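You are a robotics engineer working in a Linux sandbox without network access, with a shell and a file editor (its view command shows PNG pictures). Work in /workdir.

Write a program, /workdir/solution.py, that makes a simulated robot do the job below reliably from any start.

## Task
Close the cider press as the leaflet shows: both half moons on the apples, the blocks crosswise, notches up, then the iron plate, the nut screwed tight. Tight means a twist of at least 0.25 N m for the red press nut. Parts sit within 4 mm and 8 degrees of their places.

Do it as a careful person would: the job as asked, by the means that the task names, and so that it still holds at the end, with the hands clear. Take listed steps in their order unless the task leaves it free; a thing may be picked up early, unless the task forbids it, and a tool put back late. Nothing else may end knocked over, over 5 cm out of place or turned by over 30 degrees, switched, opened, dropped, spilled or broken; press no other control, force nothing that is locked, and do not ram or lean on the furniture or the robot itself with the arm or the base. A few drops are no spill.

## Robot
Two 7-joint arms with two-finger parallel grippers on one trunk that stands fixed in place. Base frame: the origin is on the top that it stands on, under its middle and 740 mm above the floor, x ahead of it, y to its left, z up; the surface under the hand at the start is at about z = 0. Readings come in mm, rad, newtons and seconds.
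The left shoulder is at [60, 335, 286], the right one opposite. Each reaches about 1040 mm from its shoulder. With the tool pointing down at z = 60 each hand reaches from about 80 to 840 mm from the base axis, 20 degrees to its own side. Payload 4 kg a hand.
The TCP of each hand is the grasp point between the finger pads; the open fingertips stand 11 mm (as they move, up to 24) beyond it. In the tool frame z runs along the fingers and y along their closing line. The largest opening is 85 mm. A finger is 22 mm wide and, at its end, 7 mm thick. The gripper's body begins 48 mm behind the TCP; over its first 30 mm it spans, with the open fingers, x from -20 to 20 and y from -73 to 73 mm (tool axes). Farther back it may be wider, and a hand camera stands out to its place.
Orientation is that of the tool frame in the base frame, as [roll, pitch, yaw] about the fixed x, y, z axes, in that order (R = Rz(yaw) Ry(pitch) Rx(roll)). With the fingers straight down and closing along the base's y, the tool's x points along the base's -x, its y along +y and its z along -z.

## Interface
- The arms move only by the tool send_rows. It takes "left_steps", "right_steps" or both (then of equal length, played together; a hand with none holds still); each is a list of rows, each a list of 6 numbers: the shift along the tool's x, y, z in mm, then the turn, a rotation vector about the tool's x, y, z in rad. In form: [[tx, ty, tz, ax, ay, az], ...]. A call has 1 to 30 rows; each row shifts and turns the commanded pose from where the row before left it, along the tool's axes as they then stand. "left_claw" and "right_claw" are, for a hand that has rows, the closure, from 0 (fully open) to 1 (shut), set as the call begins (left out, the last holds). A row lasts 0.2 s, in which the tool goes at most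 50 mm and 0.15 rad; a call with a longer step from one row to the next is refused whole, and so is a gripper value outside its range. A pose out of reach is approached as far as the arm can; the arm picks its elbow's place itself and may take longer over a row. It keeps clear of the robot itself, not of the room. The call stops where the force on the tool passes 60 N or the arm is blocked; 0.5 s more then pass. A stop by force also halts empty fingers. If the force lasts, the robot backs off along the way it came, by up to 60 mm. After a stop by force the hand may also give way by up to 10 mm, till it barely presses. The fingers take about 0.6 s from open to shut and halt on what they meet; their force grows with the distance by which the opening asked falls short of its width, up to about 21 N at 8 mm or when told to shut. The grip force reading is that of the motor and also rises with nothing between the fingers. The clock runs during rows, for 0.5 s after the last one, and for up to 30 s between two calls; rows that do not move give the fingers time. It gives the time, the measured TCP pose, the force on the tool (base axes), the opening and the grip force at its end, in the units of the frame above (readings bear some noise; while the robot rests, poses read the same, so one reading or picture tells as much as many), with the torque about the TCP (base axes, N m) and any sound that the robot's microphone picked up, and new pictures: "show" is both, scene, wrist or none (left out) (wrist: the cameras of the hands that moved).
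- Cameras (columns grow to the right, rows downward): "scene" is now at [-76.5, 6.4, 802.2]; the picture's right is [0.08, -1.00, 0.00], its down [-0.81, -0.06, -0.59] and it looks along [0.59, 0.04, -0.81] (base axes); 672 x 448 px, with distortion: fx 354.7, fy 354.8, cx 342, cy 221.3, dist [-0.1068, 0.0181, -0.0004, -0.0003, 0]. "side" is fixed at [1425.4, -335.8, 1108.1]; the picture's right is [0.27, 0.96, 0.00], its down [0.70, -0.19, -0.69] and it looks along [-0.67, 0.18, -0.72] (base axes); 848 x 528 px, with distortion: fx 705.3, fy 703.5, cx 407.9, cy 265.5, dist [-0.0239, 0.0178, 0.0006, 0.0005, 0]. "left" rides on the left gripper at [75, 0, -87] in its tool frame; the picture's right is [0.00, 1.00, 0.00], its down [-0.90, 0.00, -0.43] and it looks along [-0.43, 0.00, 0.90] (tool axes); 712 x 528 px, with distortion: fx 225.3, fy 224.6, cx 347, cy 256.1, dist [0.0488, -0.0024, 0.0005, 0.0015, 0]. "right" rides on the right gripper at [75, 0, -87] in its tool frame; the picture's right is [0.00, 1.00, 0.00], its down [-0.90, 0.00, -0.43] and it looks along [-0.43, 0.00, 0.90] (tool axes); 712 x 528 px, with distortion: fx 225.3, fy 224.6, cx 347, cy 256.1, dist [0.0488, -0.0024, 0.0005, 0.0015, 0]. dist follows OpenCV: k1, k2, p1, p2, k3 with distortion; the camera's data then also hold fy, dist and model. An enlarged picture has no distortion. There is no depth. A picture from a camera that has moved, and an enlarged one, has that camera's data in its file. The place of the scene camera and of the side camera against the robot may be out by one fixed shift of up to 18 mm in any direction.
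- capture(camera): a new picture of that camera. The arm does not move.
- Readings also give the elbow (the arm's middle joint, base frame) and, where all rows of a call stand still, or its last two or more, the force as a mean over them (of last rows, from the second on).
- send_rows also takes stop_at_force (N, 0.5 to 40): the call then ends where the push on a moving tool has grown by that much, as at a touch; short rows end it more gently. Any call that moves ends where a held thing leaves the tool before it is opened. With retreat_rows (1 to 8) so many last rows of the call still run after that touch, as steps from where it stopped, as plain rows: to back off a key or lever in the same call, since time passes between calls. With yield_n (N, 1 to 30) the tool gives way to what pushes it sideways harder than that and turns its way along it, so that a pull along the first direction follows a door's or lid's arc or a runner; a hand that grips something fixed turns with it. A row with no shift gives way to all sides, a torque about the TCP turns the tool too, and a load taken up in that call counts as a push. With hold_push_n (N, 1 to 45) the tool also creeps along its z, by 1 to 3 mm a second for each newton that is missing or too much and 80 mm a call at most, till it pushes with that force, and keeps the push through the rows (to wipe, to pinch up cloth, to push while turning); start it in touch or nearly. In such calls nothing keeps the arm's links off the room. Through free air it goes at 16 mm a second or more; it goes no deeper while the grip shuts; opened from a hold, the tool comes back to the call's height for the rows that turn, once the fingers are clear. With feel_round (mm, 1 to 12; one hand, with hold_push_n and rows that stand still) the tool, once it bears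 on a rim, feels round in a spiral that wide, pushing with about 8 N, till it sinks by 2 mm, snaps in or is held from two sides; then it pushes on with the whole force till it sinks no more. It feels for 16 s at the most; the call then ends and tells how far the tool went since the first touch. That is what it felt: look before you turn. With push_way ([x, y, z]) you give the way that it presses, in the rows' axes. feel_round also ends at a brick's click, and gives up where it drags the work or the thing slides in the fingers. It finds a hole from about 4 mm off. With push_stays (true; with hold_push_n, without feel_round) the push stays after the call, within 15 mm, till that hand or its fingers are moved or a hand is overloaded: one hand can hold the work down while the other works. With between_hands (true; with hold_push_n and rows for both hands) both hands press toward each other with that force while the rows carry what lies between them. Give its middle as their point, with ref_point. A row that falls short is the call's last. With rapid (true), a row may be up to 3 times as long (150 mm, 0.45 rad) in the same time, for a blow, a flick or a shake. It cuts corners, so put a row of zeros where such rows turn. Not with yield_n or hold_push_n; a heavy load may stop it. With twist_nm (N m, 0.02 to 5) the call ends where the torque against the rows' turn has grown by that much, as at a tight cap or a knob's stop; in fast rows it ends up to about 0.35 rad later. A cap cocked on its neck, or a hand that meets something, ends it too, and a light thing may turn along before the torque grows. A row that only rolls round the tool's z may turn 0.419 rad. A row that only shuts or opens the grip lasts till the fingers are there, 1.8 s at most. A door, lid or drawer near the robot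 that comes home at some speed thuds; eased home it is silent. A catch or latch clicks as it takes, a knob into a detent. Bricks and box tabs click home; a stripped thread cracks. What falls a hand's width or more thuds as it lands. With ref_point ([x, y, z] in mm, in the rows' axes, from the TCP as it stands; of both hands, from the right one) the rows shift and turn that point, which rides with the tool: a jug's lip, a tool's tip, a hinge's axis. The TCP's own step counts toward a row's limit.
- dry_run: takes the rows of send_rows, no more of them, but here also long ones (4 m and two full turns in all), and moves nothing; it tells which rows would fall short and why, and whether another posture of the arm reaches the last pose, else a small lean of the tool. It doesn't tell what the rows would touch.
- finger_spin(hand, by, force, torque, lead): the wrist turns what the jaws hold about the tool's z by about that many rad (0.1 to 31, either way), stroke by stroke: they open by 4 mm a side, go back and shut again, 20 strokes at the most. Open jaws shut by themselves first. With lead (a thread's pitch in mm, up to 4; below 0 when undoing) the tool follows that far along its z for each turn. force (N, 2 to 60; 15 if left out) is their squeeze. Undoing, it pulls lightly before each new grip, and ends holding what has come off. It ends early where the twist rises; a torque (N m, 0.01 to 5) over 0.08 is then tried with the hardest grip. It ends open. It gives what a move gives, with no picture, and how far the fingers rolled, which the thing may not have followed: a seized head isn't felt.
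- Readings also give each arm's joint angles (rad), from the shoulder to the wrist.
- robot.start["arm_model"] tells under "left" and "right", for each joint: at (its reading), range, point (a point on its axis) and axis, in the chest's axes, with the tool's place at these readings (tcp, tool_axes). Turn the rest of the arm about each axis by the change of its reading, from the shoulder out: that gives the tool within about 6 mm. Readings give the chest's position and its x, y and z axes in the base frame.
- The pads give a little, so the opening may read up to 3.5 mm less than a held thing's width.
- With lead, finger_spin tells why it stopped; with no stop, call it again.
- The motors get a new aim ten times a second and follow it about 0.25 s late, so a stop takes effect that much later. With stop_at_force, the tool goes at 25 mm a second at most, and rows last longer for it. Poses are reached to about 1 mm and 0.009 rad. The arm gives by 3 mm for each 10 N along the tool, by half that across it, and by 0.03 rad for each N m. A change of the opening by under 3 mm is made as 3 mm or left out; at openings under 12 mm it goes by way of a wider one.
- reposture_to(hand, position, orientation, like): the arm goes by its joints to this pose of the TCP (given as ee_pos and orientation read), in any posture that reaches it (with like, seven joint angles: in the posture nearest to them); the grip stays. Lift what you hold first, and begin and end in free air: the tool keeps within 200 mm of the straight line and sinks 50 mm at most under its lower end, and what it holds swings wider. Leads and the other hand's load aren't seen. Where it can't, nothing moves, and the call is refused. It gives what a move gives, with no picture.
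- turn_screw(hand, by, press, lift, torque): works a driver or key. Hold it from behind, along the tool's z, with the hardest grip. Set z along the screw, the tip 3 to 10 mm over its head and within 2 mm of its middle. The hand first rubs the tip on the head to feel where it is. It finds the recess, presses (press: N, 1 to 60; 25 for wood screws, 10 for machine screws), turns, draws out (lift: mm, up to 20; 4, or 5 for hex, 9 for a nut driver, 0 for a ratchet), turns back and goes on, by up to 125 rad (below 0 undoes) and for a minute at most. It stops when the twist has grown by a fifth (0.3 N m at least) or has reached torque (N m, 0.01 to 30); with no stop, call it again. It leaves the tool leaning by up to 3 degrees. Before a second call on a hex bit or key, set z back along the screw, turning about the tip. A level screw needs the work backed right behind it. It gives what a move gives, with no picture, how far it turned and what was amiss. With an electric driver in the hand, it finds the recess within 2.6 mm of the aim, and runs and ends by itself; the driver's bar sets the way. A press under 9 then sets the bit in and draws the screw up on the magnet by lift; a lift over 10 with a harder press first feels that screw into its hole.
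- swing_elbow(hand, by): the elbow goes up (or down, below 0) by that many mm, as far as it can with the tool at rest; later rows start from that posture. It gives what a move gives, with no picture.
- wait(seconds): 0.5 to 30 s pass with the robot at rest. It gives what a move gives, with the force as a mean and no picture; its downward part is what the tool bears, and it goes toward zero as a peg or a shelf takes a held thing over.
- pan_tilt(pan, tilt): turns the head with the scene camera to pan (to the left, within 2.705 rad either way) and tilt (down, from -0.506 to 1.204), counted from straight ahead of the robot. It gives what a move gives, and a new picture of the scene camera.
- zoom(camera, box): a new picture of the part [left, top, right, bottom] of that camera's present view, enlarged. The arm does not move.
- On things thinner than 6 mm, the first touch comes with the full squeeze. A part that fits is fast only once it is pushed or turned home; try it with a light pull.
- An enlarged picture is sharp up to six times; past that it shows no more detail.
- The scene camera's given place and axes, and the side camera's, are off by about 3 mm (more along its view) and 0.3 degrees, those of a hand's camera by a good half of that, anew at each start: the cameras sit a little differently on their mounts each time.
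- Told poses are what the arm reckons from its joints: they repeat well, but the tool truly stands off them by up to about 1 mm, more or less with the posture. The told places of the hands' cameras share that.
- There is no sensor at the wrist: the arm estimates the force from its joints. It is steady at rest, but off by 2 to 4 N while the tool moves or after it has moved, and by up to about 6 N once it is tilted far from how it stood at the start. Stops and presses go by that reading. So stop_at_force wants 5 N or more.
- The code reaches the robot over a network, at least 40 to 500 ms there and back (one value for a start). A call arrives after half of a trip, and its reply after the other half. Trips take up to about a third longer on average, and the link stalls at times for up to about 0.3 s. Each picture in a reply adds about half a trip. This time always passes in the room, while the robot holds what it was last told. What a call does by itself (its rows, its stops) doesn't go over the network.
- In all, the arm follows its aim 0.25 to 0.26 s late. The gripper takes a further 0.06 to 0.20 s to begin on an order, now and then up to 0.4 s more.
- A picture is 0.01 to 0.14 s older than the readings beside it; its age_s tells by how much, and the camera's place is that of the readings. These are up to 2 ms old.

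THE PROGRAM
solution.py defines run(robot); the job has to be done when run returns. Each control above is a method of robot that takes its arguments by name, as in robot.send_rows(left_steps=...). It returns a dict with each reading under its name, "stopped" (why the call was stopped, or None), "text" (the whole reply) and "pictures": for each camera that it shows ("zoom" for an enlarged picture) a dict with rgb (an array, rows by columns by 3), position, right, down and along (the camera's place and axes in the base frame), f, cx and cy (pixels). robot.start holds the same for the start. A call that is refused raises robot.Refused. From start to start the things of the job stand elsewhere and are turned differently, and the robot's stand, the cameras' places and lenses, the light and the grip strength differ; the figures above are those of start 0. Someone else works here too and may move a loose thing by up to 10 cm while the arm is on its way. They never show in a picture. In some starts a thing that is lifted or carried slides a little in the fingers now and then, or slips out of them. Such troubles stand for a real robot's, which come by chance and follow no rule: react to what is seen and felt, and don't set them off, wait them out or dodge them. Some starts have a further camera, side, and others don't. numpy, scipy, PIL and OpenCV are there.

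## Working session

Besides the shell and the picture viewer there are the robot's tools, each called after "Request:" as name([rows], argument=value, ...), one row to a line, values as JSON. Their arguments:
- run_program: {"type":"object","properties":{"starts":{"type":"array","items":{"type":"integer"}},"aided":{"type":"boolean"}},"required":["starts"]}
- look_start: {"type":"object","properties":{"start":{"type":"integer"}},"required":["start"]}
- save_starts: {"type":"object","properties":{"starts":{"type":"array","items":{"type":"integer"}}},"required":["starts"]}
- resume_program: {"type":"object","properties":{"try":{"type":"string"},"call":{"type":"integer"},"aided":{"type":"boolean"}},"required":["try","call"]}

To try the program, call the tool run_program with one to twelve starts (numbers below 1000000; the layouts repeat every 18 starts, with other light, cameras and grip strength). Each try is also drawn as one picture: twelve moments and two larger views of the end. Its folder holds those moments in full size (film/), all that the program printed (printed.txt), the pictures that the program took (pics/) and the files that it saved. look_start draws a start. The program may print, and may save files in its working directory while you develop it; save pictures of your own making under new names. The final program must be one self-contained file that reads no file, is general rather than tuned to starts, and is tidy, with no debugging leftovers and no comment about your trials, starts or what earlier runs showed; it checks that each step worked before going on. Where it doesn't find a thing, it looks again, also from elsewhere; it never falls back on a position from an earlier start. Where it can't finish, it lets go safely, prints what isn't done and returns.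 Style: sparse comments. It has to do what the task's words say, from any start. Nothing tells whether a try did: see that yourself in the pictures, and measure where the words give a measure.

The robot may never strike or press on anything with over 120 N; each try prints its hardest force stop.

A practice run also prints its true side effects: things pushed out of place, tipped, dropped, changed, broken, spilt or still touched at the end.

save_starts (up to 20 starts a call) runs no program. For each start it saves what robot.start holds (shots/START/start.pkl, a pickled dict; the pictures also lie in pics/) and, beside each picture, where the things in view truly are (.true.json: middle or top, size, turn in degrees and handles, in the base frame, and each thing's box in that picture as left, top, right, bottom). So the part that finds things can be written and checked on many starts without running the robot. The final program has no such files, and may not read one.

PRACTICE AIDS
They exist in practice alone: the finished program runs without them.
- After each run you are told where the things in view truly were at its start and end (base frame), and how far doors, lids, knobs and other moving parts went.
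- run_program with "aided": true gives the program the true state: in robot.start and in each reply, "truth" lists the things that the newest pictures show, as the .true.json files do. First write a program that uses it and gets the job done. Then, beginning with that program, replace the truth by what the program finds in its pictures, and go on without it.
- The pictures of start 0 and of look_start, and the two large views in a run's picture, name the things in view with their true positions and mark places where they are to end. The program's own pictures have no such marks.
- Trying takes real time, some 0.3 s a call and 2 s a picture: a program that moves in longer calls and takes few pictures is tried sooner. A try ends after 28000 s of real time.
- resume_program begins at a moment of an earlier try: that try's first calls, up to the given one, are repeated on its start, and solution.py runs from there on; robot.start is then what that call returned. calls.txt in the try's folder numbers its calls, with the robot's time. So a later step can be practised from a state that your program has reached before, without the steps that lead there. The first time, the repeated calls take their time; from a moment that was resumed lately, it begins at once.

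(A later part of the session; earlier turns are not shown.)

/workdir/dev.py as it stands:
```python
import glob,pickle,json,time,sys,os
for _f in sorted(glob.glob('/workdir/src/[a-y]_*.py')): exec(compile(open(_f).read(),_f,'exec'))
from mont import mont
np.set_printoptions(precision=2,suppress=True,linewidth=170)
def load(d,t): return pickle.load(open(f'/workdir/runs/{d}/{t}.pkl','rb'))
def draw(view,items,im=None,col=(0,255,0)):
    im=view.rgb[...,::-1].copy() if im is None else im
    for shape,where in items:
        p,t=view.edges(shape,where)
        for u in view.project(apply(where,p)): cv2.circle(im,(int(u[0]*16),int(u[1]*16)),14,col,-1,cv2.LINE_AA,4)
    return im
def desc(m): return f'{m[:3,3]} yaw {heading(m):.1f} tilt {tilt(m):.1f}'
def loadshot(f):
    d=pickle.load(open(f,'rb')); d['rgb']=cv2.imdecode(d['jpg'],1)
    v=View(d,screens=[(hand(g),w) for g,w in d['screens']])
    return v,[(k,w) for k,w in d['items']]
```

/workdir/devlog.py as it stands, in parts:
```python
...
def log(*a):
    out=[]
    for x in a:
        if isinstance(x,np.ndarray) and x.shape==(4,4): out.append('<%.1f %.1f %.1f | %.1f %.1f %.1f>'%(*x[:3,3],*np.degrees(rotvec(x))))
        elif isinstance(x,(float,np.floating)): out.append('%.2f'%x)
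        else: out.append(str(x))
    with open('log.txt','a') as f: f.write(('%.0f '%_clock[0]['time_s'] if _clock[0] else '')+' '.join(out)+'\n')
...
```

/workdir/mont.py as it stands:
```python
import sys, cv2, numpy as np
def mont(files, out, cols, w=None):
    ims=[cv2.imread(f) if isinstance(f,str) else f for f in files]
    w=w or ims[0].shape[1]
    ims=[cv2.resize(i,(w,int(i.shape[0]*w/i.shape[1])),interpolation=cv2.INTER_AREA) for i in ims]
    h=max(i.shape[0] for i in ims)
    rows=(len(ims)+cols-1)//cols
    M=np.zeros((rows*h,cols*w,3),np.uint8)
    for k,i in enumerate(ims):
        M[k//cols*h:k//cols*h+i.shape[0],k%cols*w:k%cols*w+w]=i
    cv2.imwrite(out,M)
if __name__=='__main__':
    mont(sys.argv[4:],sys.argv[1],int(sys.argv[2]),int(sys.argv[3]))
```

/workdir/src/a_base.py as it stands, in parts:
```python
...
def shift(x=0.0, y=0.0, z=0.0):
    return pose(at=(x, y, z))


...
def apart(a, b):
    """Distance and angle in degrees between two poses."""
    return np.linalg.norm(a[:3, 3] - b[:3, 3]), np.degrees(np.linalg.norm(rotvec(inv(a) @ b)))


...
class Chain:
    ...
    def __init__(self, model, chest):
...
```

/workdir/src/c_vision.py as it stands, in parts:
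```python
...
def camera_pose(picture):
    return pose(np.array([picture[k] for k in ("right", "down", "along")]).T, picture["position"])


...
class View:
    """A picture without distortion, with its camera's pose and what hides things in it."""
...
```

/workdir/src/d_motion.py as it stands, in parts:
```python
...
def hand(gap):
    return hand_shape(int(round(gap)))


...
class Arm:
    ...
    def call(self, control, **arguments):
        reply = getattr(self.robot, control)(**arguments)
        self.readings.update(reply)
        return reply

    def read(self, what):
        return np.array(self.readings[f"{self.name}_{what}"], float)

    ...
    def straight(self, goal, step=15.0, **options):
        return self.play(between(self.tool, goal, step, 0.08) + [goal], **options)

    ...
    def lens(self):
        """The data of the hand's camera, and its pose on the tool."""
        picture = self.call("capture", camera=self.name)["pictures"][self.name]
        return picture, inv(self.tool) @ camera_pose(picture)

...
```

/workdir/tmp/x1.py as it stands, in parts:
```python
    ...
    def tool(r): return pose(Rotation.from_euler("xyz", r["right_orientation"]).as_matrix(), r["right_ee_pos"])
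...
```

```bash
cd /workdir && cat > ed.py <<'EOF'
def sub(f,a,b,n=1):
    f='/workdir/src/'+{'a':'a_base','b':'b_shapes','c':'c_vision','d':'d_motion','e':'e_plan','f':'f_find','g':'g_job','h':'h_job'}[f]+'.py'
    s=open(f).read(); assert a in s,(f,a); open(f,'w').write(s.replace(a,b) if n==0 else s.replace(a,b,n))
EOF
python3 - <<'EOF'
from ed import sub
sub('c','''    def __init__(self, picture, offset=(0, 0, 0), screens=()):
        self.camera = shift(*offset) @ camera_pose(picture)
''','''    def __init__(self, picture, camera=None, screens=()):
        self.camera = camera_pose(picture) if camera is None else camera
''')
sub('d','''        if target is None:
            picture = self.call("capture"''','''        self.rest()
        if target is None:
            picture = self.call("capture"''')
sub('d','''        return View(picture, tool[:3, :3] @ self.camera_offset, [(hand(self.gap), tool)])''','''        return View(picture, tool @ shift(*self.camera_offset) @ self.lens[1], [(hand(self.gap), tool)])''')
sub('d','''    def set_gap(self, gap):''','''    def rest(self):
        """Wait until the arm stands still."""
        for _ in range(6):
            before = self.tool
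            self.call("wait", seconds=0.5)
            if apart(before, self.tool)[0] < 0.7:
                break

    def set_gap(self, gap):''')
sub('d','''        if stopped or max(apart(self.tool, goal)) > 8:
''','''        if not stopped and max(apart(self.tool, goal)) > 3:
            self.rest()
            log('    lagged', np.array(apart(self.tool, goal)))
            if apart(self.tool, goal)[0] < 30:
                stopped = self.straight(goal)
        if stopped or max(apart(self.tool, goal)) > 8:
''')
EOF
./mk; ./lg 015_start11 480 | head -70
```

```text
484   at None <-0.3 0.1 0.2 | -0.1 0.0 0.3> [0.7 0.6 0. ]
485   shut 24.00 26.8 [0.9 0.6 0.1]
487   hold 0.70 <0.7 -0.0 -0.7 | -0.1 -0.8 -0.3> gap 24.00
493   hold 0.70 <-0.4 -0.3 0.0 | -0.1 -0.2 -0.1> gap 24.00
495   hold 0.70 <-0.1 -0.3 -0.8 | -0.1 -0.1 -0.1> gap 24.00
502   down 0.50 None <0.4 0.0 -1.0 | -0.0 -0.1 -0.1> [0.1 1.6 0.7]
507   PLACED 0.62 <0.2 0.0 -0.5 | 0.1 1.5 -0.6>
507 PLATE right True cost 1.63 area 224 [383.28   7.75  25.46] lean 1/0
524   locate 0.66 <2.2 -0.6 -0.3 | 0.3 -0.6 -0.3> gap 0.1
528   locate 0.72 <-0.1 0.2 -0.1 | 0.0 -0.0 -0.1> gap 0.0
536   at None <-0.3 0.1 -0.0 | 0.0 0.2 -0.1> [ 0.4 -1.2  0.1]
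538   shut 36.10 27.5 [1.8 0.4 1.9]
540   hold 0.68 <0.8 -0.8 0.1 | 0.0 0.1 0.0> gap 35.60
552   hold 0.25 <0.1 0.4 -0.8 | -0.2 0.9 0.0> gap 35.20
552 TROUBLE the plate does not sit in the fingers as expected
569   hold 0.60 <1.0 1.1 1.5 | -0.0 -0.1 0.0> gap 35.20
576   down 0.50 None <-0.7 -0.3 0.0 | -0.1 -0.1 -0.1> [ 3.   0.8 -4.3]
585 press [ 512.39 -120.09    0.01] 0.54 <511.6 -118.2 -0.6 | -0.0 0.0 9.7>
600 survey [('p', 0.61), ('n', 0.54)] rest []
600 PLATE right True cost 1.63 area 224 [489.01 107.21  24.56] lean 0/0
615   locate 0.64 <1.7 -0.8 0.7 | -0.1 -0.3 -0.2> gap 0.1
620   locate 0.68 <-0.1 -0.1 0.0 | 0.0 -0.0 -0.2> gap 0.2
629   at None <0.1 -0.3 -0.3 | -0.2 -0.1 -0.1> [ 1.   1.8 -1.5]
631   shut 36.10 26.6 [ 0.7 -0.7 -0.2]
632   hold 0.68 <-0.5 -0.6 1.0 | 0.3 0.3 -0.0> gap 36.10
644   hold 0.28 <-0.0 0.9 -0.9 | 0.1 0.6 -0.0> gap 35.60
644 TROUBLE the plate does not sit in the fingers as expected
658     travel right 42 row 9 (right hand): the held thing left the tool [26.07  0.45] dq [-0.25  0.05 -0.59 -0.05  0.52  0.14 -0.29]
658 TROUBLE the right arm did not arrive: row 9 (right hand): the held thing left the tool
662 press [ 511.57 -118.16    0.  ] 0.56 <511.8 -118.4 -0.9 | -0.0 0.0 9.7>
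676 survey [('p', 0.61), ('n', 0.54)] rest []
676 PLATE right True cost 1.63 area 224 [489.77 106.73  24.77] lean 0/0
692   locate 0.64 <1.1 -0.9 0.5 | -0.0 -0.3 -0.3> gap 0.1
698   locate 0.69 <0.3 -0.1 -0.1 | -0.1 -0.1 -0.1> gap 0.1
704   at None <0.5 -0.3 0.8 | 0.1 -0.3 -0.1> [ 1.2 -1.7 -1.3]
706   shut 36.10 26.8 [ 2.5 -1.2 -2.2]
708   hold 0.67 <-1.0 -0.7 0.2 | -0.0 0.6 0.0> gap 36.10
719   hold 0.30 <0.4 0.3 -4.9 | 0.0 2.1 -0.0> gap 36.10
732   down 0.50 row 19 (right hand): FORCE <0.5 -0.7 -4.1 | 0.1 0.1 0.0> [-0.5 -2.7 -3. ]
735 TROUBLE the plate met something on its way down
746   hold 0.59 <0.4 0.6 4.3 | 0.1 -0.1 -0.0> gap 35.60
751   down 0.50 None <0.0 -0.0 -0.5 | 0.2 0.3 -0.0> [ 1.  -0.4 -5. ]
759 press [ 511.68 -118.39   -0.08] 0.53 <511.6 -118.1 -0.7 | -0.0 0.0 9.7>
773 survey [('p', 0.61), ('n', 0.54)] rest []
773 PLATE right True cost 1.63 area 224 [489.62 108.27  24.7 ] lean 0/0
789   locate 0.64 <1.5 -0.8 0.5 | -0.1 -0.3 -0.3> gap 0.0
794   locate 0.68 <0.0 0.1 0.2 | 0.0 -0.0 -0.1> gap 0.3
800   at None <-0.8 -0.2 -0.1 | 0.2 0.0 0.1> [ 2.5  1.8 -1.5]
802   shut 35.60 26.3 [ 2.1  0.7 -1. ]
804   hold 0.68 <-0.4 -0.9 0.8 | 0.1 0.6 -0.0> gap 35.60
815   hold 0.24 <-0.3 1.0 -1.1 | 0.3 0.0 -0.0> gap 35.60
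815 TROUBLE the plate does not sit in the fingers as expected
832   hold 0.59 <1.6 1.0 -0.9 | -0.0 -0.5 0.0> gap 35.60
836   down 0.50 None <0.1 -0.5 -0.4 | 0.0 -0.0 -0.1> [-0.1 -1.8 -4.7]
845 press [ 511.62 -118.14    0.  ] 0.55 <511.5 -118.1 -0.8 | -0.0 0.0 9.7>
860 survey [('p', 0.61), ('n', 0.54)] rest []
860 PLATE right True cost 1.63 area 224 [489.37 108.02  24.9 ] lean 0/0
876   locate 0.64 <1.5 -0.8 0.1 | -0.0 -0.2 -0.2> gap -0.1
882   locate 0.70 <0.1 0.0 0.1 | -0.0 -0.1 -0.1> gap -0.0
890   at None <-0.7 0.6 0.3 | 0.1 0.0 0.1> [ 2.1 -0.1 -1.3]
892   shut 35.60 26.9 [ 1.9 -0.7 -2. ]
894   hold 0.68 <0.5 -0.8 -0.2 | 0.0 0.3 0.0> gap 35.60
905   hold 0.33 <0.2 0.2 -4.6 | -0.1 2.0 -0.0> gap 35.60
918   down 0.50 row 19 (right hand): FORCE <0.2 -0.6 -5.6 | 0.1 -0.0 0.1> [ 1.3 -1.2 -4.2]
920 TROUBLE the plate met something on its way down
```

```bash
cd /workdir && ./lg 015_start14 | grep -E -B4 -A3 "TROUBLE" | cut -c1-150; ./lg 015_start14 | tail -42 | cut -c1-150
```

```text
184   locate 0.62 <-1.8 1.9 1.2 | -1.1 2.0 0.2> gap -0.5
189   locate 0.64 <-0.0 0.1 -0.2 | -0.3 -0.1 -0.0> gap -0.7
195   at None <-0.1 0.4 -0.4 | -0.2 -0.3 -0.0> [ 2.3 -0.4  0.6]
197   shut 24.10 28.3 [ 2.5 -0.3  0.6]
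198 TROUBLE the block did not come up: row 5 (left hand): the held thing left the tool
208 press [ 440.73 -122.66    0.12] 0.66 <440.2 -124.4 -0.8 | -0.0 -0.0 9.7>
226 survey [('b', 0.62), ('b', 0.61), ('b', 0.59), ('b', 0.58), ('p', 0.58), ('b', 0.55), ('b', 0.47), ('n', 0.46)] rest []
226 BLOCK left True cost 3.41 area 180 [593.13 -20.48  25.2 ] lean 3/0
--
540   at None <-0.4 -0.1 -0.1 | 0.0 -0.3 0.1> [ 0.6 -0.1  1.7]
542   shut 35.60 27.7 [ 1.5 -0.9  1.5]
543   hold 0.66 <-0.2 0.6 0.1 | 0.0 0.4 -0.0> gap 35.60
546     travel right 44 row 8 (right hand): the held thing left the tool [192.32 148.32] dq [-0.16  0.   -0.79  0.25  0.26 -0.26  1.91]
546 TROUBLE the right arm did not arrive: row 8 (right hand): the held thing left the tool
548 press [ 440.03 -124.68    0.03] 0.57 <440.2 -124.3 -1.0 | -0.0 -0.0 9.6>
561 survey [('p', 0.57), ('n', 0.47)] rest []
561 PLATE left True cost 1.27 area 224 [306.01 -15.77  25.58] lean 1/0
--
629   at None <0.0 0.1 -0.3 | 0.0 -0.2 0.2> [-0.1  0.6  1.5]
631   shut 36.00 28.1 [-0.5  0.3  1.2]
632   hold 0.60 <0.1 1.3 -0.6 | 0.9 0.5 0.1> gap 36.00
643   hold 0.14 <-20.1 0.0 5.5 | -0.0 48.7 -0.0> gap 36.00
643 TROUBLE the nut does not sit in the fingers as expected
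652   hold 0.63 <-1.8 -1.8 -0.9 | -1.5 0.5 -0.2> gap 36.00
656   down 0.50 None <-0.1 -0.9 -0.4 | 0.1 0.1 -0.1> [ 0.5  1.  -0.3]
665 press [ 440.56 -122.63    0.39] 0.56 <440.1 -124.6 -0.7 | -0.0 -0.0 9.7>
679 survey [('n', 0.45)] rest []
679 NUT left True cost 1.47 area 252 [291.31 117.17  22.81] lean 3/0
686   locate 0.63 <-2.1 0.2 0.3 | 1.8 0.3 0.2> gap -1.2
689   locate 0.65 <-0.5 0.2 -0.3 | 0.5 0.3 0.1> gap -1.5
697   at None <0.4 0.6 0.6 | -0.2 -0.2 0.2> [2.2 0.1 0.6]
698   shut 36.00 27.9 [2.1 0.7 0.9]
700   hold 0.66 <-0.8 0.3 -0.2 | 0.0 0.3 -0.1> gap 36.00
710   hold 0.56 <-0.2 -0.2 -0.6 | -0.0 0.9 0.0> gap 36.00
716   down 0.50 None <-0.8 0.3 -0.1 | -0.1 -0.3 -0.2> [ 2.1 -0.1  1.8]
720   PLACED 0.60 <0.2 0.3 1.4 | 0.6 -0.0 0.2>
722   nut 0.64 <0.3 -0.3 238.2 | 0.3 -0.5 -89.8>
734   stroke 0 None play 12.18 [0.15 0.29 0.26] [1.7 0.9 5.1] 36.00 [ 0.51  0.9  -1.02  0.91  0.73  1.63  1.58]
741   nut 0.62 <-0.1 -0.3 237.2 | -0.1 0.0 90.2>
755   stroke 1 None play 11.21 [0.   0.29 0.16] [1.2 1.1 5.1] 36.00 [ 0.86  0.72 -0.01  0.93  0.    1.48  1.96]
763   nut 0.62 <-0.0 -0.3 236.3 | -0.1 -0.1 -89.8>
777   stroke 2 None play 10.34 [0.1  0.15 0.22] [ 4.  -1.1  5.7] 36.00 [ 0.88  0.72  0.03  0.94 -0.02  1.47  1.96]
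784   nut 0.62 <-0.1 -0.4 235.3 | -0.1 0.1 90.7>
795   stroke 3 None play 9.32 [0.07 0.54 0.12] [0.5 1.4 5.8] 36.00 [ 0.9   0.72  0.07  0.95 -0.05  1.48  1.98]
803   nut 0.63 <-0.1 -0.3 234.4 | -0.1 -0.1 -89.3>
816   stroke 4 None play 8.40 [0.17 0.33 0.09] [-0.5  0.7  4.5] 36.00 [ 0.88  0.72  0.02  0.95 -0.02  1.46  1.96]
824   nut 0.63 <-0.2 -0.6 233.2 | -0.2 0.1 90.7>
834   stroke 5 None play 7.21 [0.12 0.42 0.03] [0.8 1.5 5.5] 36.00 [ 0.89  0.72  0.06  0.94 -0.04  1.48  1.98]
842   nut 0.63 <-0.1 -0.2 232.5 | -0.1 -0.1 -89.0>
855   stroke 6 None play 6.55 [0.16 0.31 0.2 ] [ 2.9 -0.2  3.8] 36.00 [ 0.91  0.72  0.1   0.95 -0.07  1.47  1.98]
862   nut 0.64 <-0.2 -0.4 231.5 | -0.1 0.0 91.2>
876   stroke 7 None play 5.52 [0.22 0.34 0.13] [1.6 0.  6.1] 36.00 [ 0.86  0.72 -0.01  0.95  0.01  1.47  1.94]
883   nut 0.63 <-0.0 -0.3 230.6 | -0.0 -0.1 -88.9>
897   stroke 8 None play 4.60 [-0.07  0.15 -0.04] [-0.6  2.9  5.7] 36.00 [ 0.85  0.73 -0.03  0.95  0.02  1.47  1.93]
904   nut 0.65 <-0.1 -0.5 229.5 | -0.1 0.1 90.6>
918   stroke 9 None play 3.56 [0.17 0.29 0.09] [ 0.9 -1.3  5.7] 36.00 [ 0.94  0.72  0.15  0.96 -0.09  1.46  2.01]
925   nut 0.66 <-0.4 -0.4 228.7 | -0.1 -0.1 -89.8>
937   stroke 10 None play 2.76 [0.08 0.21 0.07] [-3.9  3.5  4.6] 36.00 [ 0.88  0.72  0.02  0.96 -0.02  1.46  1.96]
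945   nut 0.66 <-0.3 -0.4 227.9 | -0.1 0.2 90.5>
956   stroke 11 None play 1.96 [-0.07  0.32  0.19] [ 0.5 -0.8  5.4] 36.00 [ 0.88  0.72  0.03  0.96 -0.02  1.46  1.96]
963   nut 0.65 <-0.3 -0.7 226.7 | -0.2 -0.1 -89.4>
973   stroke 12 row 7 (left hand): the torque grew by the amount asked play 0.69 [-0.05  0.5  -0.28] [1.9 0.8 0.7] 35.30 [ 1.16  0.78  0.69  0.98 -0.4
975   twist 0.12 0.06
976   twist 0.30 0.06
977   twist 0.46 0.06
979   twist 0.87 0.06
982   nut 0.64 <-0.2 -0.2 226.3 | -0.2 -0.1 -116.7>
989 END True 10
```

```bash
cd /workdir && ls runs/015_start11 | grep hold.jpg | tail -12 | tr '\n' ' '; ls runs/015_start14 | grep hold.jpg | tail -5 | tr '\n' ' '; cat > tmp/h3.py <<'EOF'
from dev import *
a=sorted(glob.glob('/workdir/runs/015_start11/*hold.jpg')); b=sorted(glob.glob('/workdir/runs/015_start14/*hold.jpg'))
mont([a[-2],a[-1],a[-4],b[-5],b[-4],b[-1]],'/workdir/tmp/a.png',3,640)
EOF
./py tmp/h3.py
```

```text
s064_hold.jpg s065_hold.jpg s077_hold.jpg s078_hold.jpg s090_hold.jpg s091_hold.jpg s092_hold.jpg s104_hold.jpg s105_hold.jpg s106_hold.jpg s118_hold.jpg s119_hold.jpg s088_hold.jpg s089_hold.jpg s090_hold.jpg s102_hold.jpg s103_hold.jpg 
```

View /workdir/tmp/a.png

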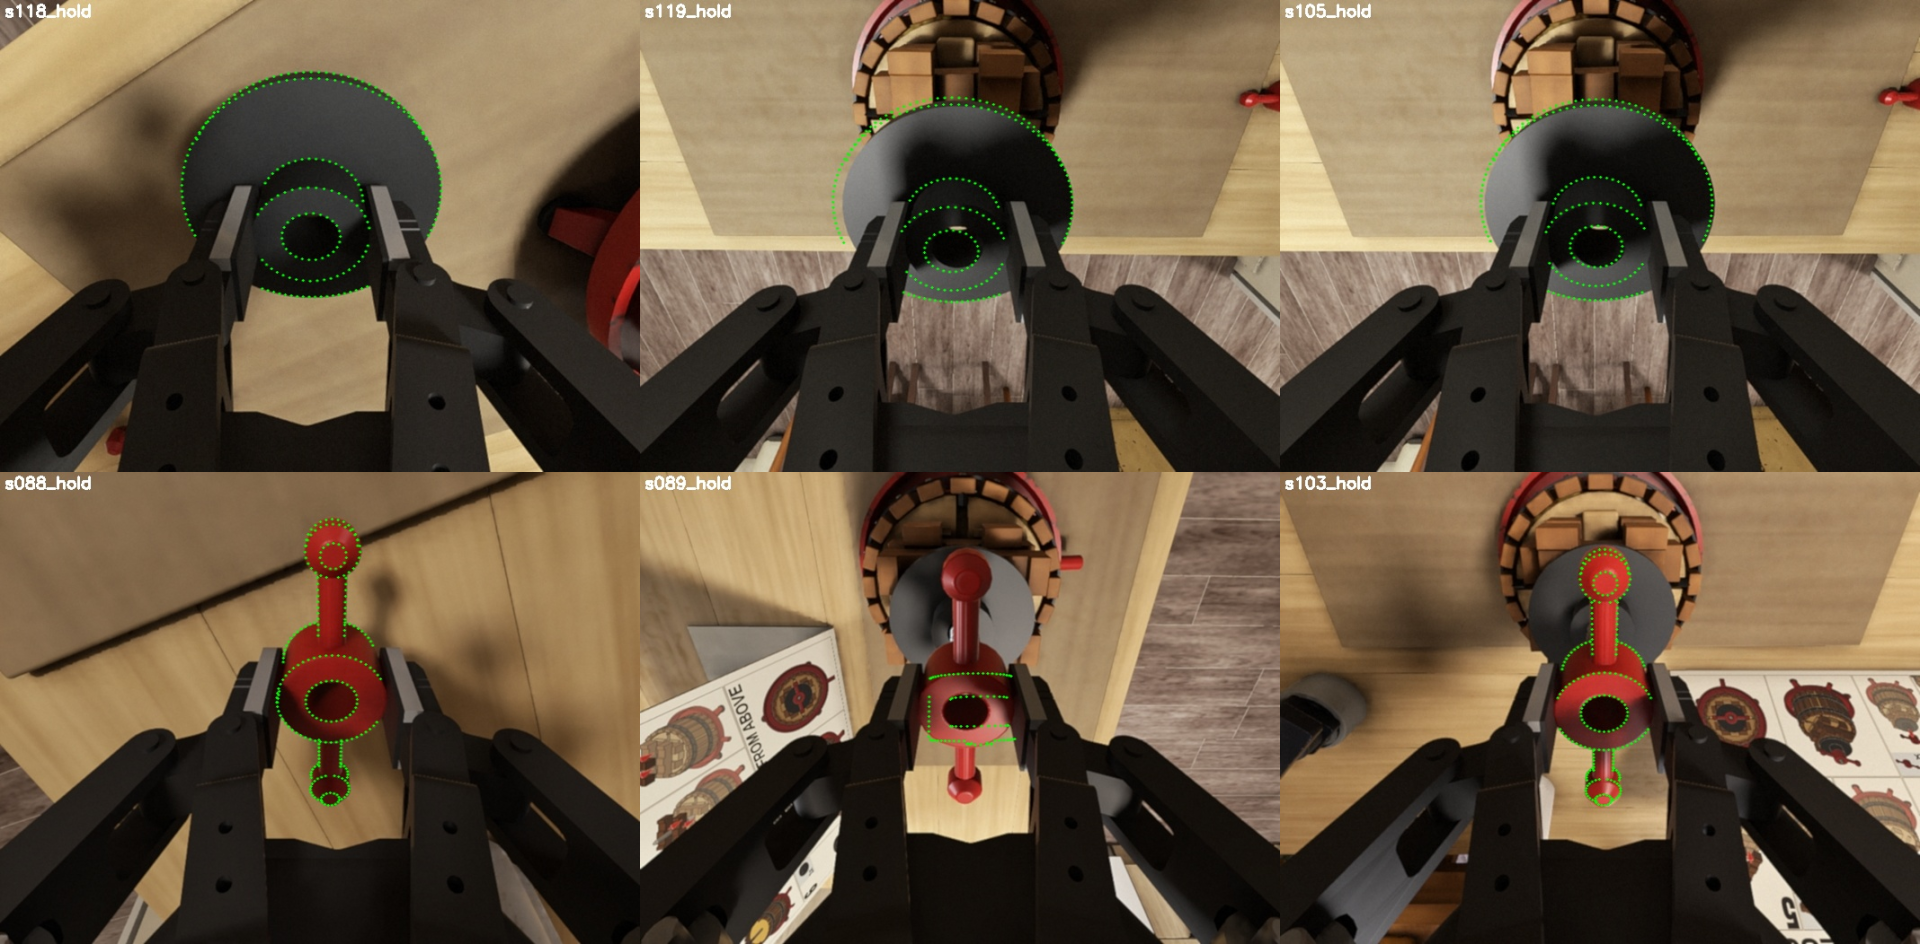

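Request:
run_program(starts=[3,9,11,0,1,2])

```text
start 3: the program crashed; ended at 1078 s after 617 calls; force stops 0; side effects: none; picture: runs/017_start3/film.png
truly, at the start (base frame, mm): cider press middle [508.0, -106.0, 135.0], turned 135.0 degrees; half moon plate middle [546.0, 81.0, 28.0], turned 135.0 degrees; half moon plate middle [429.0, 198.0, 28.0], turned 135.0 degrees; oak block middle [732.0, -49.0, 24.0], turned -52.0 degrees; oak block middle [710.0, -123.0, 24.0], turned 135.0 degrees; oak block middle [671.0, -162.0, 24.0], turned 135.0 degrees; oak block middle [636.0, -270.0, 24.0], turned -97.0 degrees; oak block middle [708.0, -336.0, 24.0], turned 20.0 degrees; oak block middle [769.0, -183.0, 24.0], turned -127.0 degrees; iron pressure plate middle [421.0, 45.0, 25.0], turned 127.0 degrees; red press nut middle [305.0, 168.0, 24.0], turned -12.0 degrees
truly, at the end (base frame, mm): cider press middle [507.0, -106.0, 135.0], turned 135.0 degrees; half moon plate middle [475.0, -138.0, 138.0], turned 134.0 degrees; half moon plate middle [525.0, -87.0, 138.0], turned -45.0 degrees; oak block middle [481.0, -94.0, 188.0], turned -134.0 degrees; oak block middle [481.0, -131.0, 168.0], turned 134.0 degrees; oak block middle [482.0, -94.0, 148.0], turned 45.0 degrees; oak block middle [518.0, -94.0, 168.0], turned 135.0 degrees; oak block middle [517.0, -131.0, 148.0], turned 45.0 degrees; oak block middle [518.0, -131.0, 188.0], turned -135.0 degrees; iron pressure plate middle [499.0, -112.0, 213.0], turned -84.0 degrees; red press nut middle [500.0, -112.0, 248.0], turned 100.0 degrees; press board middle [533.0, -81.0, 6.0], turned 135.0 degrees; leaflet middle [479.0, -465.0, 133.0], turned 142.0 degrees
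Traceback (most recent call last):
  File "solution.py", line 1718, in run
    job.work()
    ~~~~~~~~^^
  File "solution.py", line 1698, in work
    self.tighten()
    ~~~~~~~~~~~~^^
  File "solution.py", line 1629, in tighten
    self.twist(arm, spin, 9)
    ~~~~~~~~~~^^^^^^^^^^^^^^
  File "solution.py", line 1614, in twist
    return arm.call("send_rows", **{arm.name + "_steps": steps}, **options)["stopped"]
           ~~~~~~~~^^^^^^^^^^^^^^^^^^^^^^^^^^^^^^^^^^^^^^^^^^^^^^^^^^^^^^^^
  File "solution.py", line 609, in call
    reply = getattr(self.robot, control)(**arguments)
Refused: row 1 steps farther than a row can; nothing moved

start 9: the program ran to its end; ended at 923 s after 497 calls; force stops 0; side effects: none; picture: runs/017_start9/film.png
truly, at the start (base frame, mm): cider press middle [484.0, 220.0, 135.0], turned 90.0 degrees; half moon plate middle [644.0, 325.0, 28.0], turned 90.0 degrees; half moon plate middle [647.0, 498.0, 28.0], turned -86.0 degrees; oak block middle [657.0, 103.0, 24.0], turned -116.0 degrees; oak block middle [480.0, 7.0, 24.0], turned 86.0 degrees; oak block middle [560.0, 65.0, 24.0], turned 90.0 degrees; oak block middle [670.0, -69.0, 24.0], turned 90.0 degrees; oak block middle [670.0, 20.0, 24.0], turned 174.0 degrees; oak block middle [557.0, -86.0, 24.0], turned 70.0 degrees; iron pressure plate middle [487.0, 389.0, 25.0], turned 89.0 degrees; red press nut middle [459.0, 531.0, 24.0], turned 40.0 degrees; leaflet middle [210.0, -54.0, 133.0], turned 89.0 degrees; press board middle [520.0, 220.0, 6.0], turned 90.0 degrees
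truly, at the end (base frame, mm): cider press middle [485.0, 220.0, 135.0], turned 90.0 degrees; half moon plate middle [440.0, 219.0, 137.0], turned 90.0 degrees; half moon plate middle [510.0, 219.0, 137.0], turned -90.0 degrees; oak block middle [475.0, 246.0, 148.0], turned 0.0 degrees; oak block middle [474.0, 194.0, 148.0], turned 180.0 degrees; oak block middle [448.0, 220.0, 168.0], turned -91.0 degrees; oak block middle [475.0, 194.0, 188.0], turned 179.0 degrees; oak block middle [501.0, 220.0, 168.0], turned -91.0 degrees; oak block middle [476.0, 245.0, 188.0], turned 180.0 degrees; iron pressure plate middle [475.0, 220.0, 213.0], turned 89.0 degrees; red press nut middle [475.0, 220.0, 238.0], turned -119.0 degrees
done

start 11: the program crashed; ended at 1136 s after 603 calls; force stops 0; side effects: none; picture: runs/017_start11/film.png
truly, at the start (base frame, mm): cider press middle [518.0, -113.0, 135.0], turned 136.0 degrees; half moon plate middle [631.0, 67.0, 28.0], turned -18.0 degrees; half moon plate middle [436.0, 191.0, 28.0], turned 136.0 degrees; oak block middle [777.0, -86.0, 24.0], turned -51.0 degrees; oak block middle [721.0, -128.0, 24.0], turned 136.0 degrees; oak block middle [682.0, -167.0, 24.0], turned 136.0 degrees; oak block middle [790.0, -235.0, 24.0], turned 122.0 degrees; oak block middle [701.0, -248.0, 24.0], turned 136.0 degrees; oak block middle [613.0, -299.0, 24.0], turned -161.0 degrees; iron pressure plate middle [383.0, 9.0, 25.0], turned -169.0 degrees; red press nut middle [253.0, 154.0, 13.0], turned -42.0 degrees; press board middle [543.0, -87.0, 6.0], turned 136.0 degrees; leaflet middle [453.0, -491.0, 133.0], turned 141.0 degrees
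truly, at the end (base frame, mm): cider press middle [513.0, -121.0, 135.0], turned 135.0 degrees; half moon plate middle [531.0, -100.0, 138.0], turned -44.0 degrees; half moon plate middle [480.0, -151.0, 138.0], turned 135.0 degrees; oak block middle [487.0, -105.0, 188.0], turned -134.0 degrees; oak block middle [524.0, -143.0, 148.0], turned -135.0 degrees; oak block middle [487.0, -143.0, 168.0], turned 136.0 degrees; oak block middle [524.0, -143.0, 188.0], turned -134.0 degrees; oak block middle [487.0, -107.0, 148.0], turned 45.0 degrees; oak block middle [524.0, -106.0, 168.0], turned 135.0 degrees; iron pressure plate middle [506.0, -127.0, 213.0], turned 34.0 degrees; red press nut middle [506.0, -128.0, 249.0], turned 127.0 degrees; press board middle [543.0, -86.0, 6.0], turned 136.0 degrees; leaflet middle [453.0, -491.0, 133.0], turned 141.0 degrees
Looking again: the block is not where it was
Looking again: the block did not come up: stopped in row 5 (left hand): the held thing left the tool; the commanded pose is now the measured one
Looking again: the right arm did not arrive: stopped in row 5 (right hand): the held thing left the tool; the commanded pose is now the measured one
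Looking again: the nut is not where it was
Traceback (most recent call last):
  File "solution.py", line 1718, in run
    job.work()
    ~~~~~~~~^^
  File "solution.py", line 1698, in work
    self.tighten()
    ~~~~~~~~~~~~^^
  File "solution.py", line 1629, in tighten
    self.twist(arm, spin, 9)
    ~~~~~~~~~~^^^^^^^^^^^^^^
  File "solution.py", line 1614, in twist
    return arm.call("send_rows", **{arm.name + "_steps": steps}, **options)["stopped"]
           ~~~~~~~~^^^^^^^^^^^^^^^^^^^^^^^^^^^^^^^^^^^^^^^^^^^^^^^^^^^^^^^^
  File "solution.py", line 609, in call
    reply = getattr(self.robot, control)(**arguments)
Refused: row 1 steps farther than a row can; nothing moved

start 0: the program ran to its end; ended at 1064 s after 754 calls; force stops 0; side effects: none; picture: runs/017_start0/film.png
truly, at the start (base frame, mm): cider press middle [436.0, -103.0, 135.0], turned 135.0 degrees; half moon plate middle [560.0, 34.0, 28.0], turned -35.0 degrees; half moon plate middle [434.0, 156.0, 28.0], turned -94.0 degrees; oak block middle [676.0, -82.0, 24.0], turned 135.0 degrees; oak block middle [637.0, -121.0, 24.0], turned 135.0 degrees; oak block middle [573.0, -205.0, 24.0], turned 3.0 degrees; oak block middle [771.0, -177.0, 24.0], turned 135.0 degrees; oak block middle [609.0, -288.0, 24.0], turned -126.0 degrees; oak block middle [728.0, -256.0, 24.0], turned 36.0 degrees; iron pressure plate middle [323.0, 49.0, 25.0], turned 29.0 degrees; red press nut middle [309.0, 284.0, 18.0], turned -165.0 degrees; press board middle [461.0, -78.0, 6.0], turned 135.0 degrees
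truly, at the end (base frame, mm): cider press middle [436.0, -103.0, 135.0], turned 135.0 degrees; half moon plate middle [404.0, -135.0, 138.0], turned 135.0 degrees; half moon plate middle [454.0, -85.0, 138.0], turned -45.0 degrees; oak block middle [411.0, -93.0, 148.0], turned 45.0 degrees; oak block middle [448.0, -128.0, 148.0], turned 45.0 degrees; oak block middle [411.0, -128.0, 168.0], turned -44.0 degrees; oak block middle [411.0, -91.0, 188.0], turned -135.0 degrees; oak block middle [447.0, -91.0, 168.0], turned 136.0 degrees; oak block middle [447.0, -128.0, 188.0], turned 45.0 degrees; iron pressure plate middle [429.0, -110.0, 213.0], turned 29.0 degrees; red press nut middle [309.0, 284.0, 18.0], turned -165.0 degrees; leaflet middle [443.0, -528.0, 133.0], turned 149.0 degrees
Looking again: the nut is not where it was
Looking again: the nut is not where it was
Looking again: the nut is not where it was
Looking again: the nut is not where it was
Looking again: the nut is not where it was
Looking again: the nut is not where it was
NOT DONE

start 1: the program crashed; ended at 851 s after 501 calls; force stops 0; side effects: none; picture: runs/017_start1/film.png
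truly, at the start (base frame, mm): cider press middle [505.0, -103.0, 135.0], turned 135.0 degrees; half moon plate middle [544.0, 84.0, 28.0], turned 135.0 degrees; half moon plate middle [426.0, 201.0, 28.0], turned 135.0 degrees; oak block middle [746.0, -81.0, 24.0], turned 135.0 degrees; oak block middle [707.0, -120.0, 24.0], turned 135.0 degrees; oak block middle [647.0, -253.0, 24.0], turned 28.0 degrees; oak block middle [866.0, -183.0, 24.0], turned -18.0 degrees; oak block middle [787.0, -313.0, 24.0], turned -50.0 degrees; oak block middle [713.0, -332.0, 24.0], turned 121.0 degrees; iron pressure plate middle [362.0, 10.0, 25.0], turned 164.0 degrees; red press nut middle [252.0, 120.0, 24.0], turned -70.0 degrees; press board middle [530.0, -78.0, 6.0], turned 135.0 degrees; leaflet middle [452.0, -508.0, 133.0], turned 142.0 degrees
truly, at the end (base frame, mm): cider press middle [504.0, -103.0, 135.0], turned 135.0 degrees; half moon plate middle [473.0, -135.0, 138.0], turned 135.0 degrees; half moon plate middle [524.0, -83.0, 138.0], turned -45.0 degrees; oak block middle [516.0, -129.0, 188.0], turned -135.0 degrees; oak block middle [516.0, -128.0, 148.0], turned 46.0 degrees; oak block middle [480.0, -128.0, 168.0], turned -46.0 degrees; oak block middle [480.0, -91.0, 188.0], turned 44.0 degrees; oak block middle [516.0, -91.0, 168.0], turned 134.0 degrees; oak block middle [480.0, -91.0, 148.0], turned 46.0 degrees; iron pressure plate middle [498.0, -109.0, 213.0], turned 14.0 degrees; red press nut middle [498.0, -110.0, 248.0], turned -95.0 degrees; press board middle [530.0, -78.0, 6.0], turned 135.0 degrees; leaflet middle [452.0, -508.0, 133.0], turned 142.0 degrees
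Looking again: the moon is not where it was
Traceback (most recent call last):
  File "solution.py", line 1718, in run
    job.work()
    ~~~~~~~~^^
  File "solution.py", line 1698, in work
    self.tighten()
    ~~~~~~~~~~~~^^
  File "solution.py", line 1629, in tighten
    self.twist(arm, spin, 9)
    ~~~~~~~~~~^^^^^^^^^^^^^^
  File "solution.py", line 1614, in twist
    return arm.call("send_rows", **{arm.name + "_steps": steps}, **options)["stopped"]
           ~~~~~~~~^^^^^^^^^^^^^^^^^^^^^^^^^^^^^^^^^^^^^^^^^^^^^^^^^^^^^^^^
  File "solution.py", line 609, in call
    reply = getattr(self.robot, control)(**arguments)
Refused: row 1 steps farther than a row can; nothing moved

start 2: the program ran to its end; ended at 872 s after 506 calls; force stops 0; side effects: none; picture: runs/017_start2/film.png
truly, at the start (base frame, mm): cider press middle [441.0, 224.0, 135.0], turned 87.0 degrees; half moon plate middle [605.0, 321.0, 28.0], turned 87.0 degrees; half moon plate middle [642.0, 475.0, 28.0], turned -35.0 degrees; oak block middle [414.0, 43.0, 24.0], turned 132.0 degrees; oak block middle [564.0, 63.0, 24.0], turned 87.0 degrees; oak block middle [636.0, 107.0, 24.0], turned -104.0 degrees; oak block middle [629.0, -88.0, 24.0], turned 113.0 degrees; oak block middle [503.0, -42.0, 24.0], turned 6.0 degrees; oak block middle [460.0, -134.0, 20.0], turned 12.0 degrees; iron pressure plate middle [431.0, 429.0, 25.0], turned 161.0 degrees; red press nut middle [527.0, 579.0, 20.0], turned -108.0 degrees; leaflet middle [165.0, -36.0, 133.0], turned 91.0 degrees; press board middle [476.0, 222.0, 6.0], turned 87.0 degrees
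truly, at the end (base frame, mm): cider press middle [441.0, 224.0, 135.0], turned 87.0 degrees; half moon plate middle [467.0, 222.0, 138.0], turned -93.0 degrees; half moon plate middle [396.0, 226.0, 137.0], turned 87.0 degrees; oak block middle [405.0, 226.0, 168.0], turned -93.0 degrees; oak block middle [432.0, 250.0, 148.0], turned -3.0 degrees; oak block middle [430.0, 198.0, 148.0], turned 177.0 degrees; oak block middle [457.0, 223.0, 168.0], turned -93.0 degrees; oak block middle [430.0, 198.0, 188.0], turned -4.0 degrees; oak block middle [433.0, 250.0, 188.0], turned 176.0 degrees; iron pressure plate middle [432.0, 225.0, 213.0], turned 162.0 degrees; red press nut middle [431.0, 224.0, 238.0], turned 62.0 degrees
done
```

```bash
cd /workdir && for s in 3 11 1; do echo == $s; ./lg 017_start$s/ | sed -n '/NUT/,$p' | cut -c1-200 | head -40; done; echo == 0;  ./lg 017_start0 | sed -n '/NUT/,$p' | head -12
```

```text
== 3
== 11
== 1
== 0
572 NUT right True cost 1.96 area 140 [309.31 286.61  12.29] lean 6/0
580   locate 0.30 <2.0 -0.8 -0.5 | 0.1 -5.0 1.7> gap -0.8
580 TROUBLE the nut is not where it was
586     lagged [3.01 0.34]
588 press [ 429.12 -108.78    0.14] 0.56 <428.1 -109.5 -0.5 | -0.0 0.0 8.8>
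661 survey [('n', 0.38)] rest []
661 NUT right True cost 2.26 area 140 [309.27 286.89  12.42] lean 6/0
677   locate 0.31 <1.8 -0.7 -0.6 | 0.2 -4.7 1.6> gap -0.7
677 TROUBLE the nut is not where it was
683 press [ 428.15 -109.47    0.  ] 0.58 <428.6 -109.5 -0.7 | 0.0 0.0 8.8>
756 survey [('n', 0.38)] rest []
756 NUT right True cost 2.27 area 140 [309.54 286.78  12.49] lean 6/0grep: /workdir/runs/017_start3/*/log.txt: No such file or directory
grep: /workdir/runs/017_start11/*/log.txt: No such file or directory
grep: /workdir/runs/017_start1/*/log.txt: No such file or directory
```

```bash
cd /workdir && sed -i 's#/workdir/runs/$1\*/log.txt#/workdir/runs/$1/log.txt#' lg && sed -i 's#R=$(ls -d /workdir/runs/$1\*|head -1)#R=/workdir/runs/$1#' mo && for s in 3 11 1; do echo == $s; ./lg 017_start$s | sed -n '/NUT/,$p' | cut -c1-200 | head -36; done
```

```text
== 3
524 NUT right True cost 1.45 area 252 [305.1  168.74  22.69] lean 2/0
543   locate 0.68 <0.2 1.3 1.6 | 1.0 0.4 0.2> gap 0.1
548   locate 0.68 <0.0 -0.1 0.5 | -0.3 -0.2 -0.1> gap 0.4
555   at None <0.4 0.6 0.6 | 0.1 -0.0 0.1> [0.2 0.7 0.5]
556   shut 36.00 31.5 [ 0.5 -0.1  3.8]
559   hold 0.62 <-0.7 0.1 1.1 | 0.5 -0.9 -0.2> gap 36.00
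568   hold 0.61 <0.3 0.0 0.2 | 0.3 -0.6 -0.2> gap 36.00
573   down 0.50 None <-1.0 0.1 0.2 | 0.0 -0.2 -0.1> [-0.4 -0.6 -0.9]
578   PLACED 0.63 <-0.4 0.3 1.0 | 0.5 -0.5 0.1>
588   nut 0.64 <-0.1 -0.4 237.7 | 0.7 -0.3 -0.2>
599   stroke 0 None play 11.61 [ 0.1   0.69 -0.42] [ 2.2 -0.3  3.1] 36.00 [ 1.12  1.15  1.97  1.42 -1.19  2.   -3.08]
607   nut 0.67 <0.1 -0.2 237.6 | 0.2 0.1 145.1>
620   stroke 1 None play 11.51 [ 0.37 -0.15 -0.03] [2.  2.  0.7] 36.00 [ 1.13  1.15  1.97  1.42 -1.18  1.99 -3.08]
626   nut 0.66 <0.2 -0.0 237.5 | -0.0 0.2 -32.5>
639   stroke 2 None play 11.46 [-0.18  0.12  0.01] [3.6 2.  1.4] 36.00 [ 1.12  1.17  1.99  1.42 -1.2   2.01 -3.08]
648   nut 0.62 <0.1 -0.2 237.5 | 0.2 -0.0 146.0>
660   stroke 3 None play 11.44 [ 0.26  0.34 -0.26] [4.2 2.2 2.1] 36.00 [ 1.13  1.15  1.96  1.42 -1.18  1.98 -3.08]
668   nut 0.67 <0.2 -0.1 237.4 | -0.0 0.2 -33.8>
680   stroke 4 None play 11.31 [-0.05 -0.06 -0.24] [2.6 4.8 1.4] 36.00 [ 1.12  1.16  1.97  1.42 -1.19  2.   -3.08]
687   nut 0.64 <0.3 -0.0 237.6 | 0.2 0.0 147.6>
700   stroke 5 None play 11.58 [ 0.11  0.32 -0.14] [5.2 3.  1.9] 36.00 [ 1.13  1.15  1.96  1.42 -1.18  1.99 -3.08]
707   nut 0.67 <0.3 -0.1 237.6 | -0.1 0.1 -33.1>
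722   stroke 6 None play 11.54 [ 0.2   0.06 -0.08] [ 6.1  0.7 -0.2] 36.00 [ 1.13  1.15  1.97  1.42 -1.18  1.98 -3.08]
729   nut 0.66 <0.4 -0.0 237.5 | 0.2 0.1 145.6>
742   stroke 7 None play 11.45 [-0.15 -0.02 -0.15] [ 6.  -0.4  0.7] 36.00 [ 1.13  1.15  1.97  1.42 -1.19  1.99 -3.08]
749   nut 0.67 <0.5 -0.1 237.6 | -0.1 0.1 -35.0>
763   stroke 8 None play 11.56 [-0.08 -0.07 -0.17] [5.4 2.4 0.3] 36.00 [ 1.13  1.15  1.97  1.42 -1.18  1.99 -3.08]
770   nut 0.66 <0.4 0.1 237.5 | 0.2 0.0 146.6>
784   stroke 9 None play 11.50 [-0.08 -0.32 -0.2 ] [5.4 3.8 2. ] 36.00 [ 1.13  1.15  1.97  1.42 -1.18  1.98 -3.08]
791   nut 0.66 <0.5 0.1 237.4 | -0.0 0.2 -33.8>
804   stroke 10 None play 11.40 [-0.2  -0.38 -0.13] [4.9 2.3 2.2] 36.00 [ 1.13  1.16  1.98  1.42 -1.19  2.   -3.08]
811   nut 0.66 <0.5 0.3 237.5 | 0.1 0.1 145.5>
824   stroke 11 None play 11.45 [-0.09  0.18 -0.22] [6.1 3.7 2.9] 36.00 [ 1.13  1.15  1.97  1.42 -1.19  1.99 -3.08]
831   nut 0.67 <0.4 0.2 237.6 | -0.1 0.1 -33.6>
844   stroke 12 None play 11.57 [ 0.36  0.04 -0.22] [2.5 1.  2.5] 36.00 [ 1.13  1.15  1.96  1.42 -1.18  1.99 -3.08]
852   nut 0.67 <0.6 0.2 237.6 | 0.2 0.1 145.4>
== 11
828 NUT right True cost 1.16 area 252 [252.89 153.49  15.11] lean 4/0
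841   locate 0.70 <-0.9 -0.6 -1.7 | -0.0 1.3 0.2> gap -0.1
849   locate 0.68 <0.0 0.1 -0.2 | -0.1 -0.1 0.0> gap -0.3
858   at None <-0.3 0.3 0.1 | 0.2 -0.2 -0.2> [-0.9 -0.9 -1.4]
860   shut 36.10 26.7 [ 0.   0.6 -0.1]
863   hold 0.65 <0.2 0.2 -0.2 | -0.0 -0.2 0.2> gap 36.10
871   hold 0.65 <0.1 -0.1 0.3 | -0.2 -0.7 -0.1> gap 36.10
878   down 0.50 None <-0.6 -0.2 0.4 | 0.1 0.2 0.2> [ 2.8 -1.1 -3.7]
884   PLACED 0.67 <0.1 0.3 1.3 | 0.7 -0.3 -0.5>
894   nut 0.67 <0.3 0.3 238.1 | 0.8 -0.1 -0.7>
906   stroke 0 None play 11.83 [-0.24  0.12  0.13] [ 3.6  1.3 -2.1] 36.10 [ 1.08  1.16  1.97  1.39 -1.2   2.   -3.08]
914   nut 0.67 <-0.2 0.6 237.9 | 0.1 0.0 145.9>
930   stroke 1 None play 11.59 [-0.02 -0.33  0.11] [ 1.7  3.3 -1.9] 36.10 [ 1.09  1.15  1.96  1.39 -1.2   2.   -3.08]
938   nut 0.68 <-0.1 0.4 237.7 | -0.0 0.2 -35.7>
952   stroke 2 None play 11.41 [ 0.03 -0.05  0.02] [2.5 3.1 0.1] 36.10 [ 1.09  1.15  1.95  1.39 -1.19  1.99 -3.08]
960   nut 0.68 <-0.0 0.5 237.6 | 0.2 0.1 145.1>
976   stroke 3 None play 11.34 [ 0.07 -0.05  0.16] [ 2.6  4.3 -0.2] 36.10 [ 1.09  1.16  1.97  1.39 -1.2   2.   -3.08]
985   nut 0.67 <-0.0 0.6 237.6 | -0.1 0.2 -36.0>
1000   stroke 4 None play 11.35 [ 0.26 -0.13  0.14] [ 2.5  1.1 -1.3] 36.10 [ 1.09  1.15  1.96  1.39 -1.19  1.99 -3.08]
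1008   nut 0.68 <0.2 0.6 237.7 | 0.2 0.0 143.7>
1024   stroke 5 None play 11.40 [0.24 0.13 0.09] [3.3 2.2 0.4] 36.10 [ 1.09  1.16  1.96  1.39 -1.2   2.   -3.08]
1032   nut 0.67 <0.2 0.5 237.5 | 0.0 0.2 -34.6>
1048   stroke 6 None play 11.25 [-0.07  0.05 -0.01] [ 0.3  2.6 -1.3] 36.10 [ 1.09  1.15  1.95  1.39 -1.19  1.99 -3.08]
1057   nut 0.66 <0.1 0.5 237.5 | 0.2 -0.0 147.5>
1070   stroke 7 None play 11.27 [0.2  0.33 0.01] [ -6.7   2.  -16.1] 34.80 [ 1.09  1.15  1.94  1.4  -1.18  2.   -3.08]
1078   nut 0.28 <0.8 1.0 237.9 | -0.0 0.0 -28.6>
1078 TROUBLE the nut is not where it was
1083 press [ 512.05 -119.41    0.16] 0.51 <506.9 -117.4 -1.1 | -0.0 0.0 3.8>
1109 survey [] rest []
1114   nut 0.65 <-0.2 0.1 237.8 | -0.1 0.0 -29.0>
1131   stroke 0 None play 11.49 [-0.17 -0.19 -0.32] [ -7.1   1.5 -11.3] 8.40 [ 0.5   1.14 -1.47  0.66  1.22  1.87  3.08]
== 1
628 NUT right True cost 1.16 area 252 [251.21 118.51  24.26] lean 5/0
635   locate 0.67 <-1.8 1.2 -0.1 | 4.0 0.9 0.1> gap -0.1
641   locate 0.70 <-0.6 0.3 -0.4 | 0.5 0.3 0.1> gap -0.5
646   at None <0.2 -0.1 -0.7 | 0.2 -0.1 0.0> [1.4 0.2 0.9]
648   shut 36.00 34.5 [0.8 0.4 1. ]
650   hold 0.68 <-0.2 -0.2 0.0 | -0.1 0.3 -0.0> gap 36.00
662   hold 0.68 <0.2 -0.1 -0.2 | -0.2 -0.3 0.0> gap 36.00
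667   down 0.50 None <-0.1 -0.2 -0.5 | -0.1 -0.1 0.1> [ 2.7 -1.3  1.4]
672   PLACED 0.69 <0.0 0.5 1.5 | 0.4 -0.5 0.5>
682   nut 0.68 <0.2 0.2 237.9 | 0.4 -0.3 0.3>
692   stroke 0 None play 11.97 [0.34 0.56 0.34] [ 1.2  0.4 -6.5] 36.00 [ 1.13  1.15  1.97  1.42 -1.18  2.   -3.08]
699   nut 0.71 <0.5 0.4 237.8 | 0.2 -0.0 145.6>
714   stroke 1 None play 11.87 [0.18 0.21 0.17] [3.6 1.  1.4] 36.00 [ 1.14  1.16  1.98  1.42 -1.18  2.   -3.08]
721   nut 0.71 <0.6 0.7 237.6 | 0.0 0.2 -32.5>
735   stroke 2 None play 11.74 [ 0.14 -0.08  0.16] [ 1.2 -2.   1.1] 36.00 [ 1.13  1.16  1.98  1.42 -1.19  2.   -3.08]
743   nut 0.71 <0.6 0.6 237.5 | 0.3 -0.0 147.8>
758   stroke 3 None play 11.59 [0.01 0.24 0.1 ] [ 4.9 -0.9  1.2] 36.00 [ 1.13  1.15  1.97  1.42 -1.18  1.99 -3.08]
766   nut 0.71 <0.7 0.8 237.4 | 0.0 0.2 -32.8>
781   stroke 4 None play 11.49 [0.   0.21 0.29] [ 4.2 -0.2  1.3] 36.00 [ 1.13  1.16  1.99  1.42 -1.19  2.   -3.08]
788   nut 0.70 <0.7 0.6 237.4 | 0.2 -0.0 145.3>
803   stroke 5 None play 11.49 [0.25 0.33 0.03] [3.  1.4 1.5] 36.00 [ 1.14  1.16  1.99  1.43 -1.19  2.   -3.08]
810   nut 0.71 <0.8 0.5 237.4 | -0.0 0.2 -34.6>
824   stroke 6 None play 11.52 [ 0.21  0.2  -0.04] [-0.9 -1.   0.2] 36.00 [ 1.13  1.16  1.98  1.42 -1.19  2.   -3.08]
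832   nut 0.71 <0.7 0.7 237.3 | -0.0 0.1 -51.3>
847   stroke 7 None play 11.39 [-0.07  0.58  0.04] [ 1.5 -3.   5.8] 36.00 [ 0.63  0.46  0.26  1.4  -0.12  1.29 -2.52]
```

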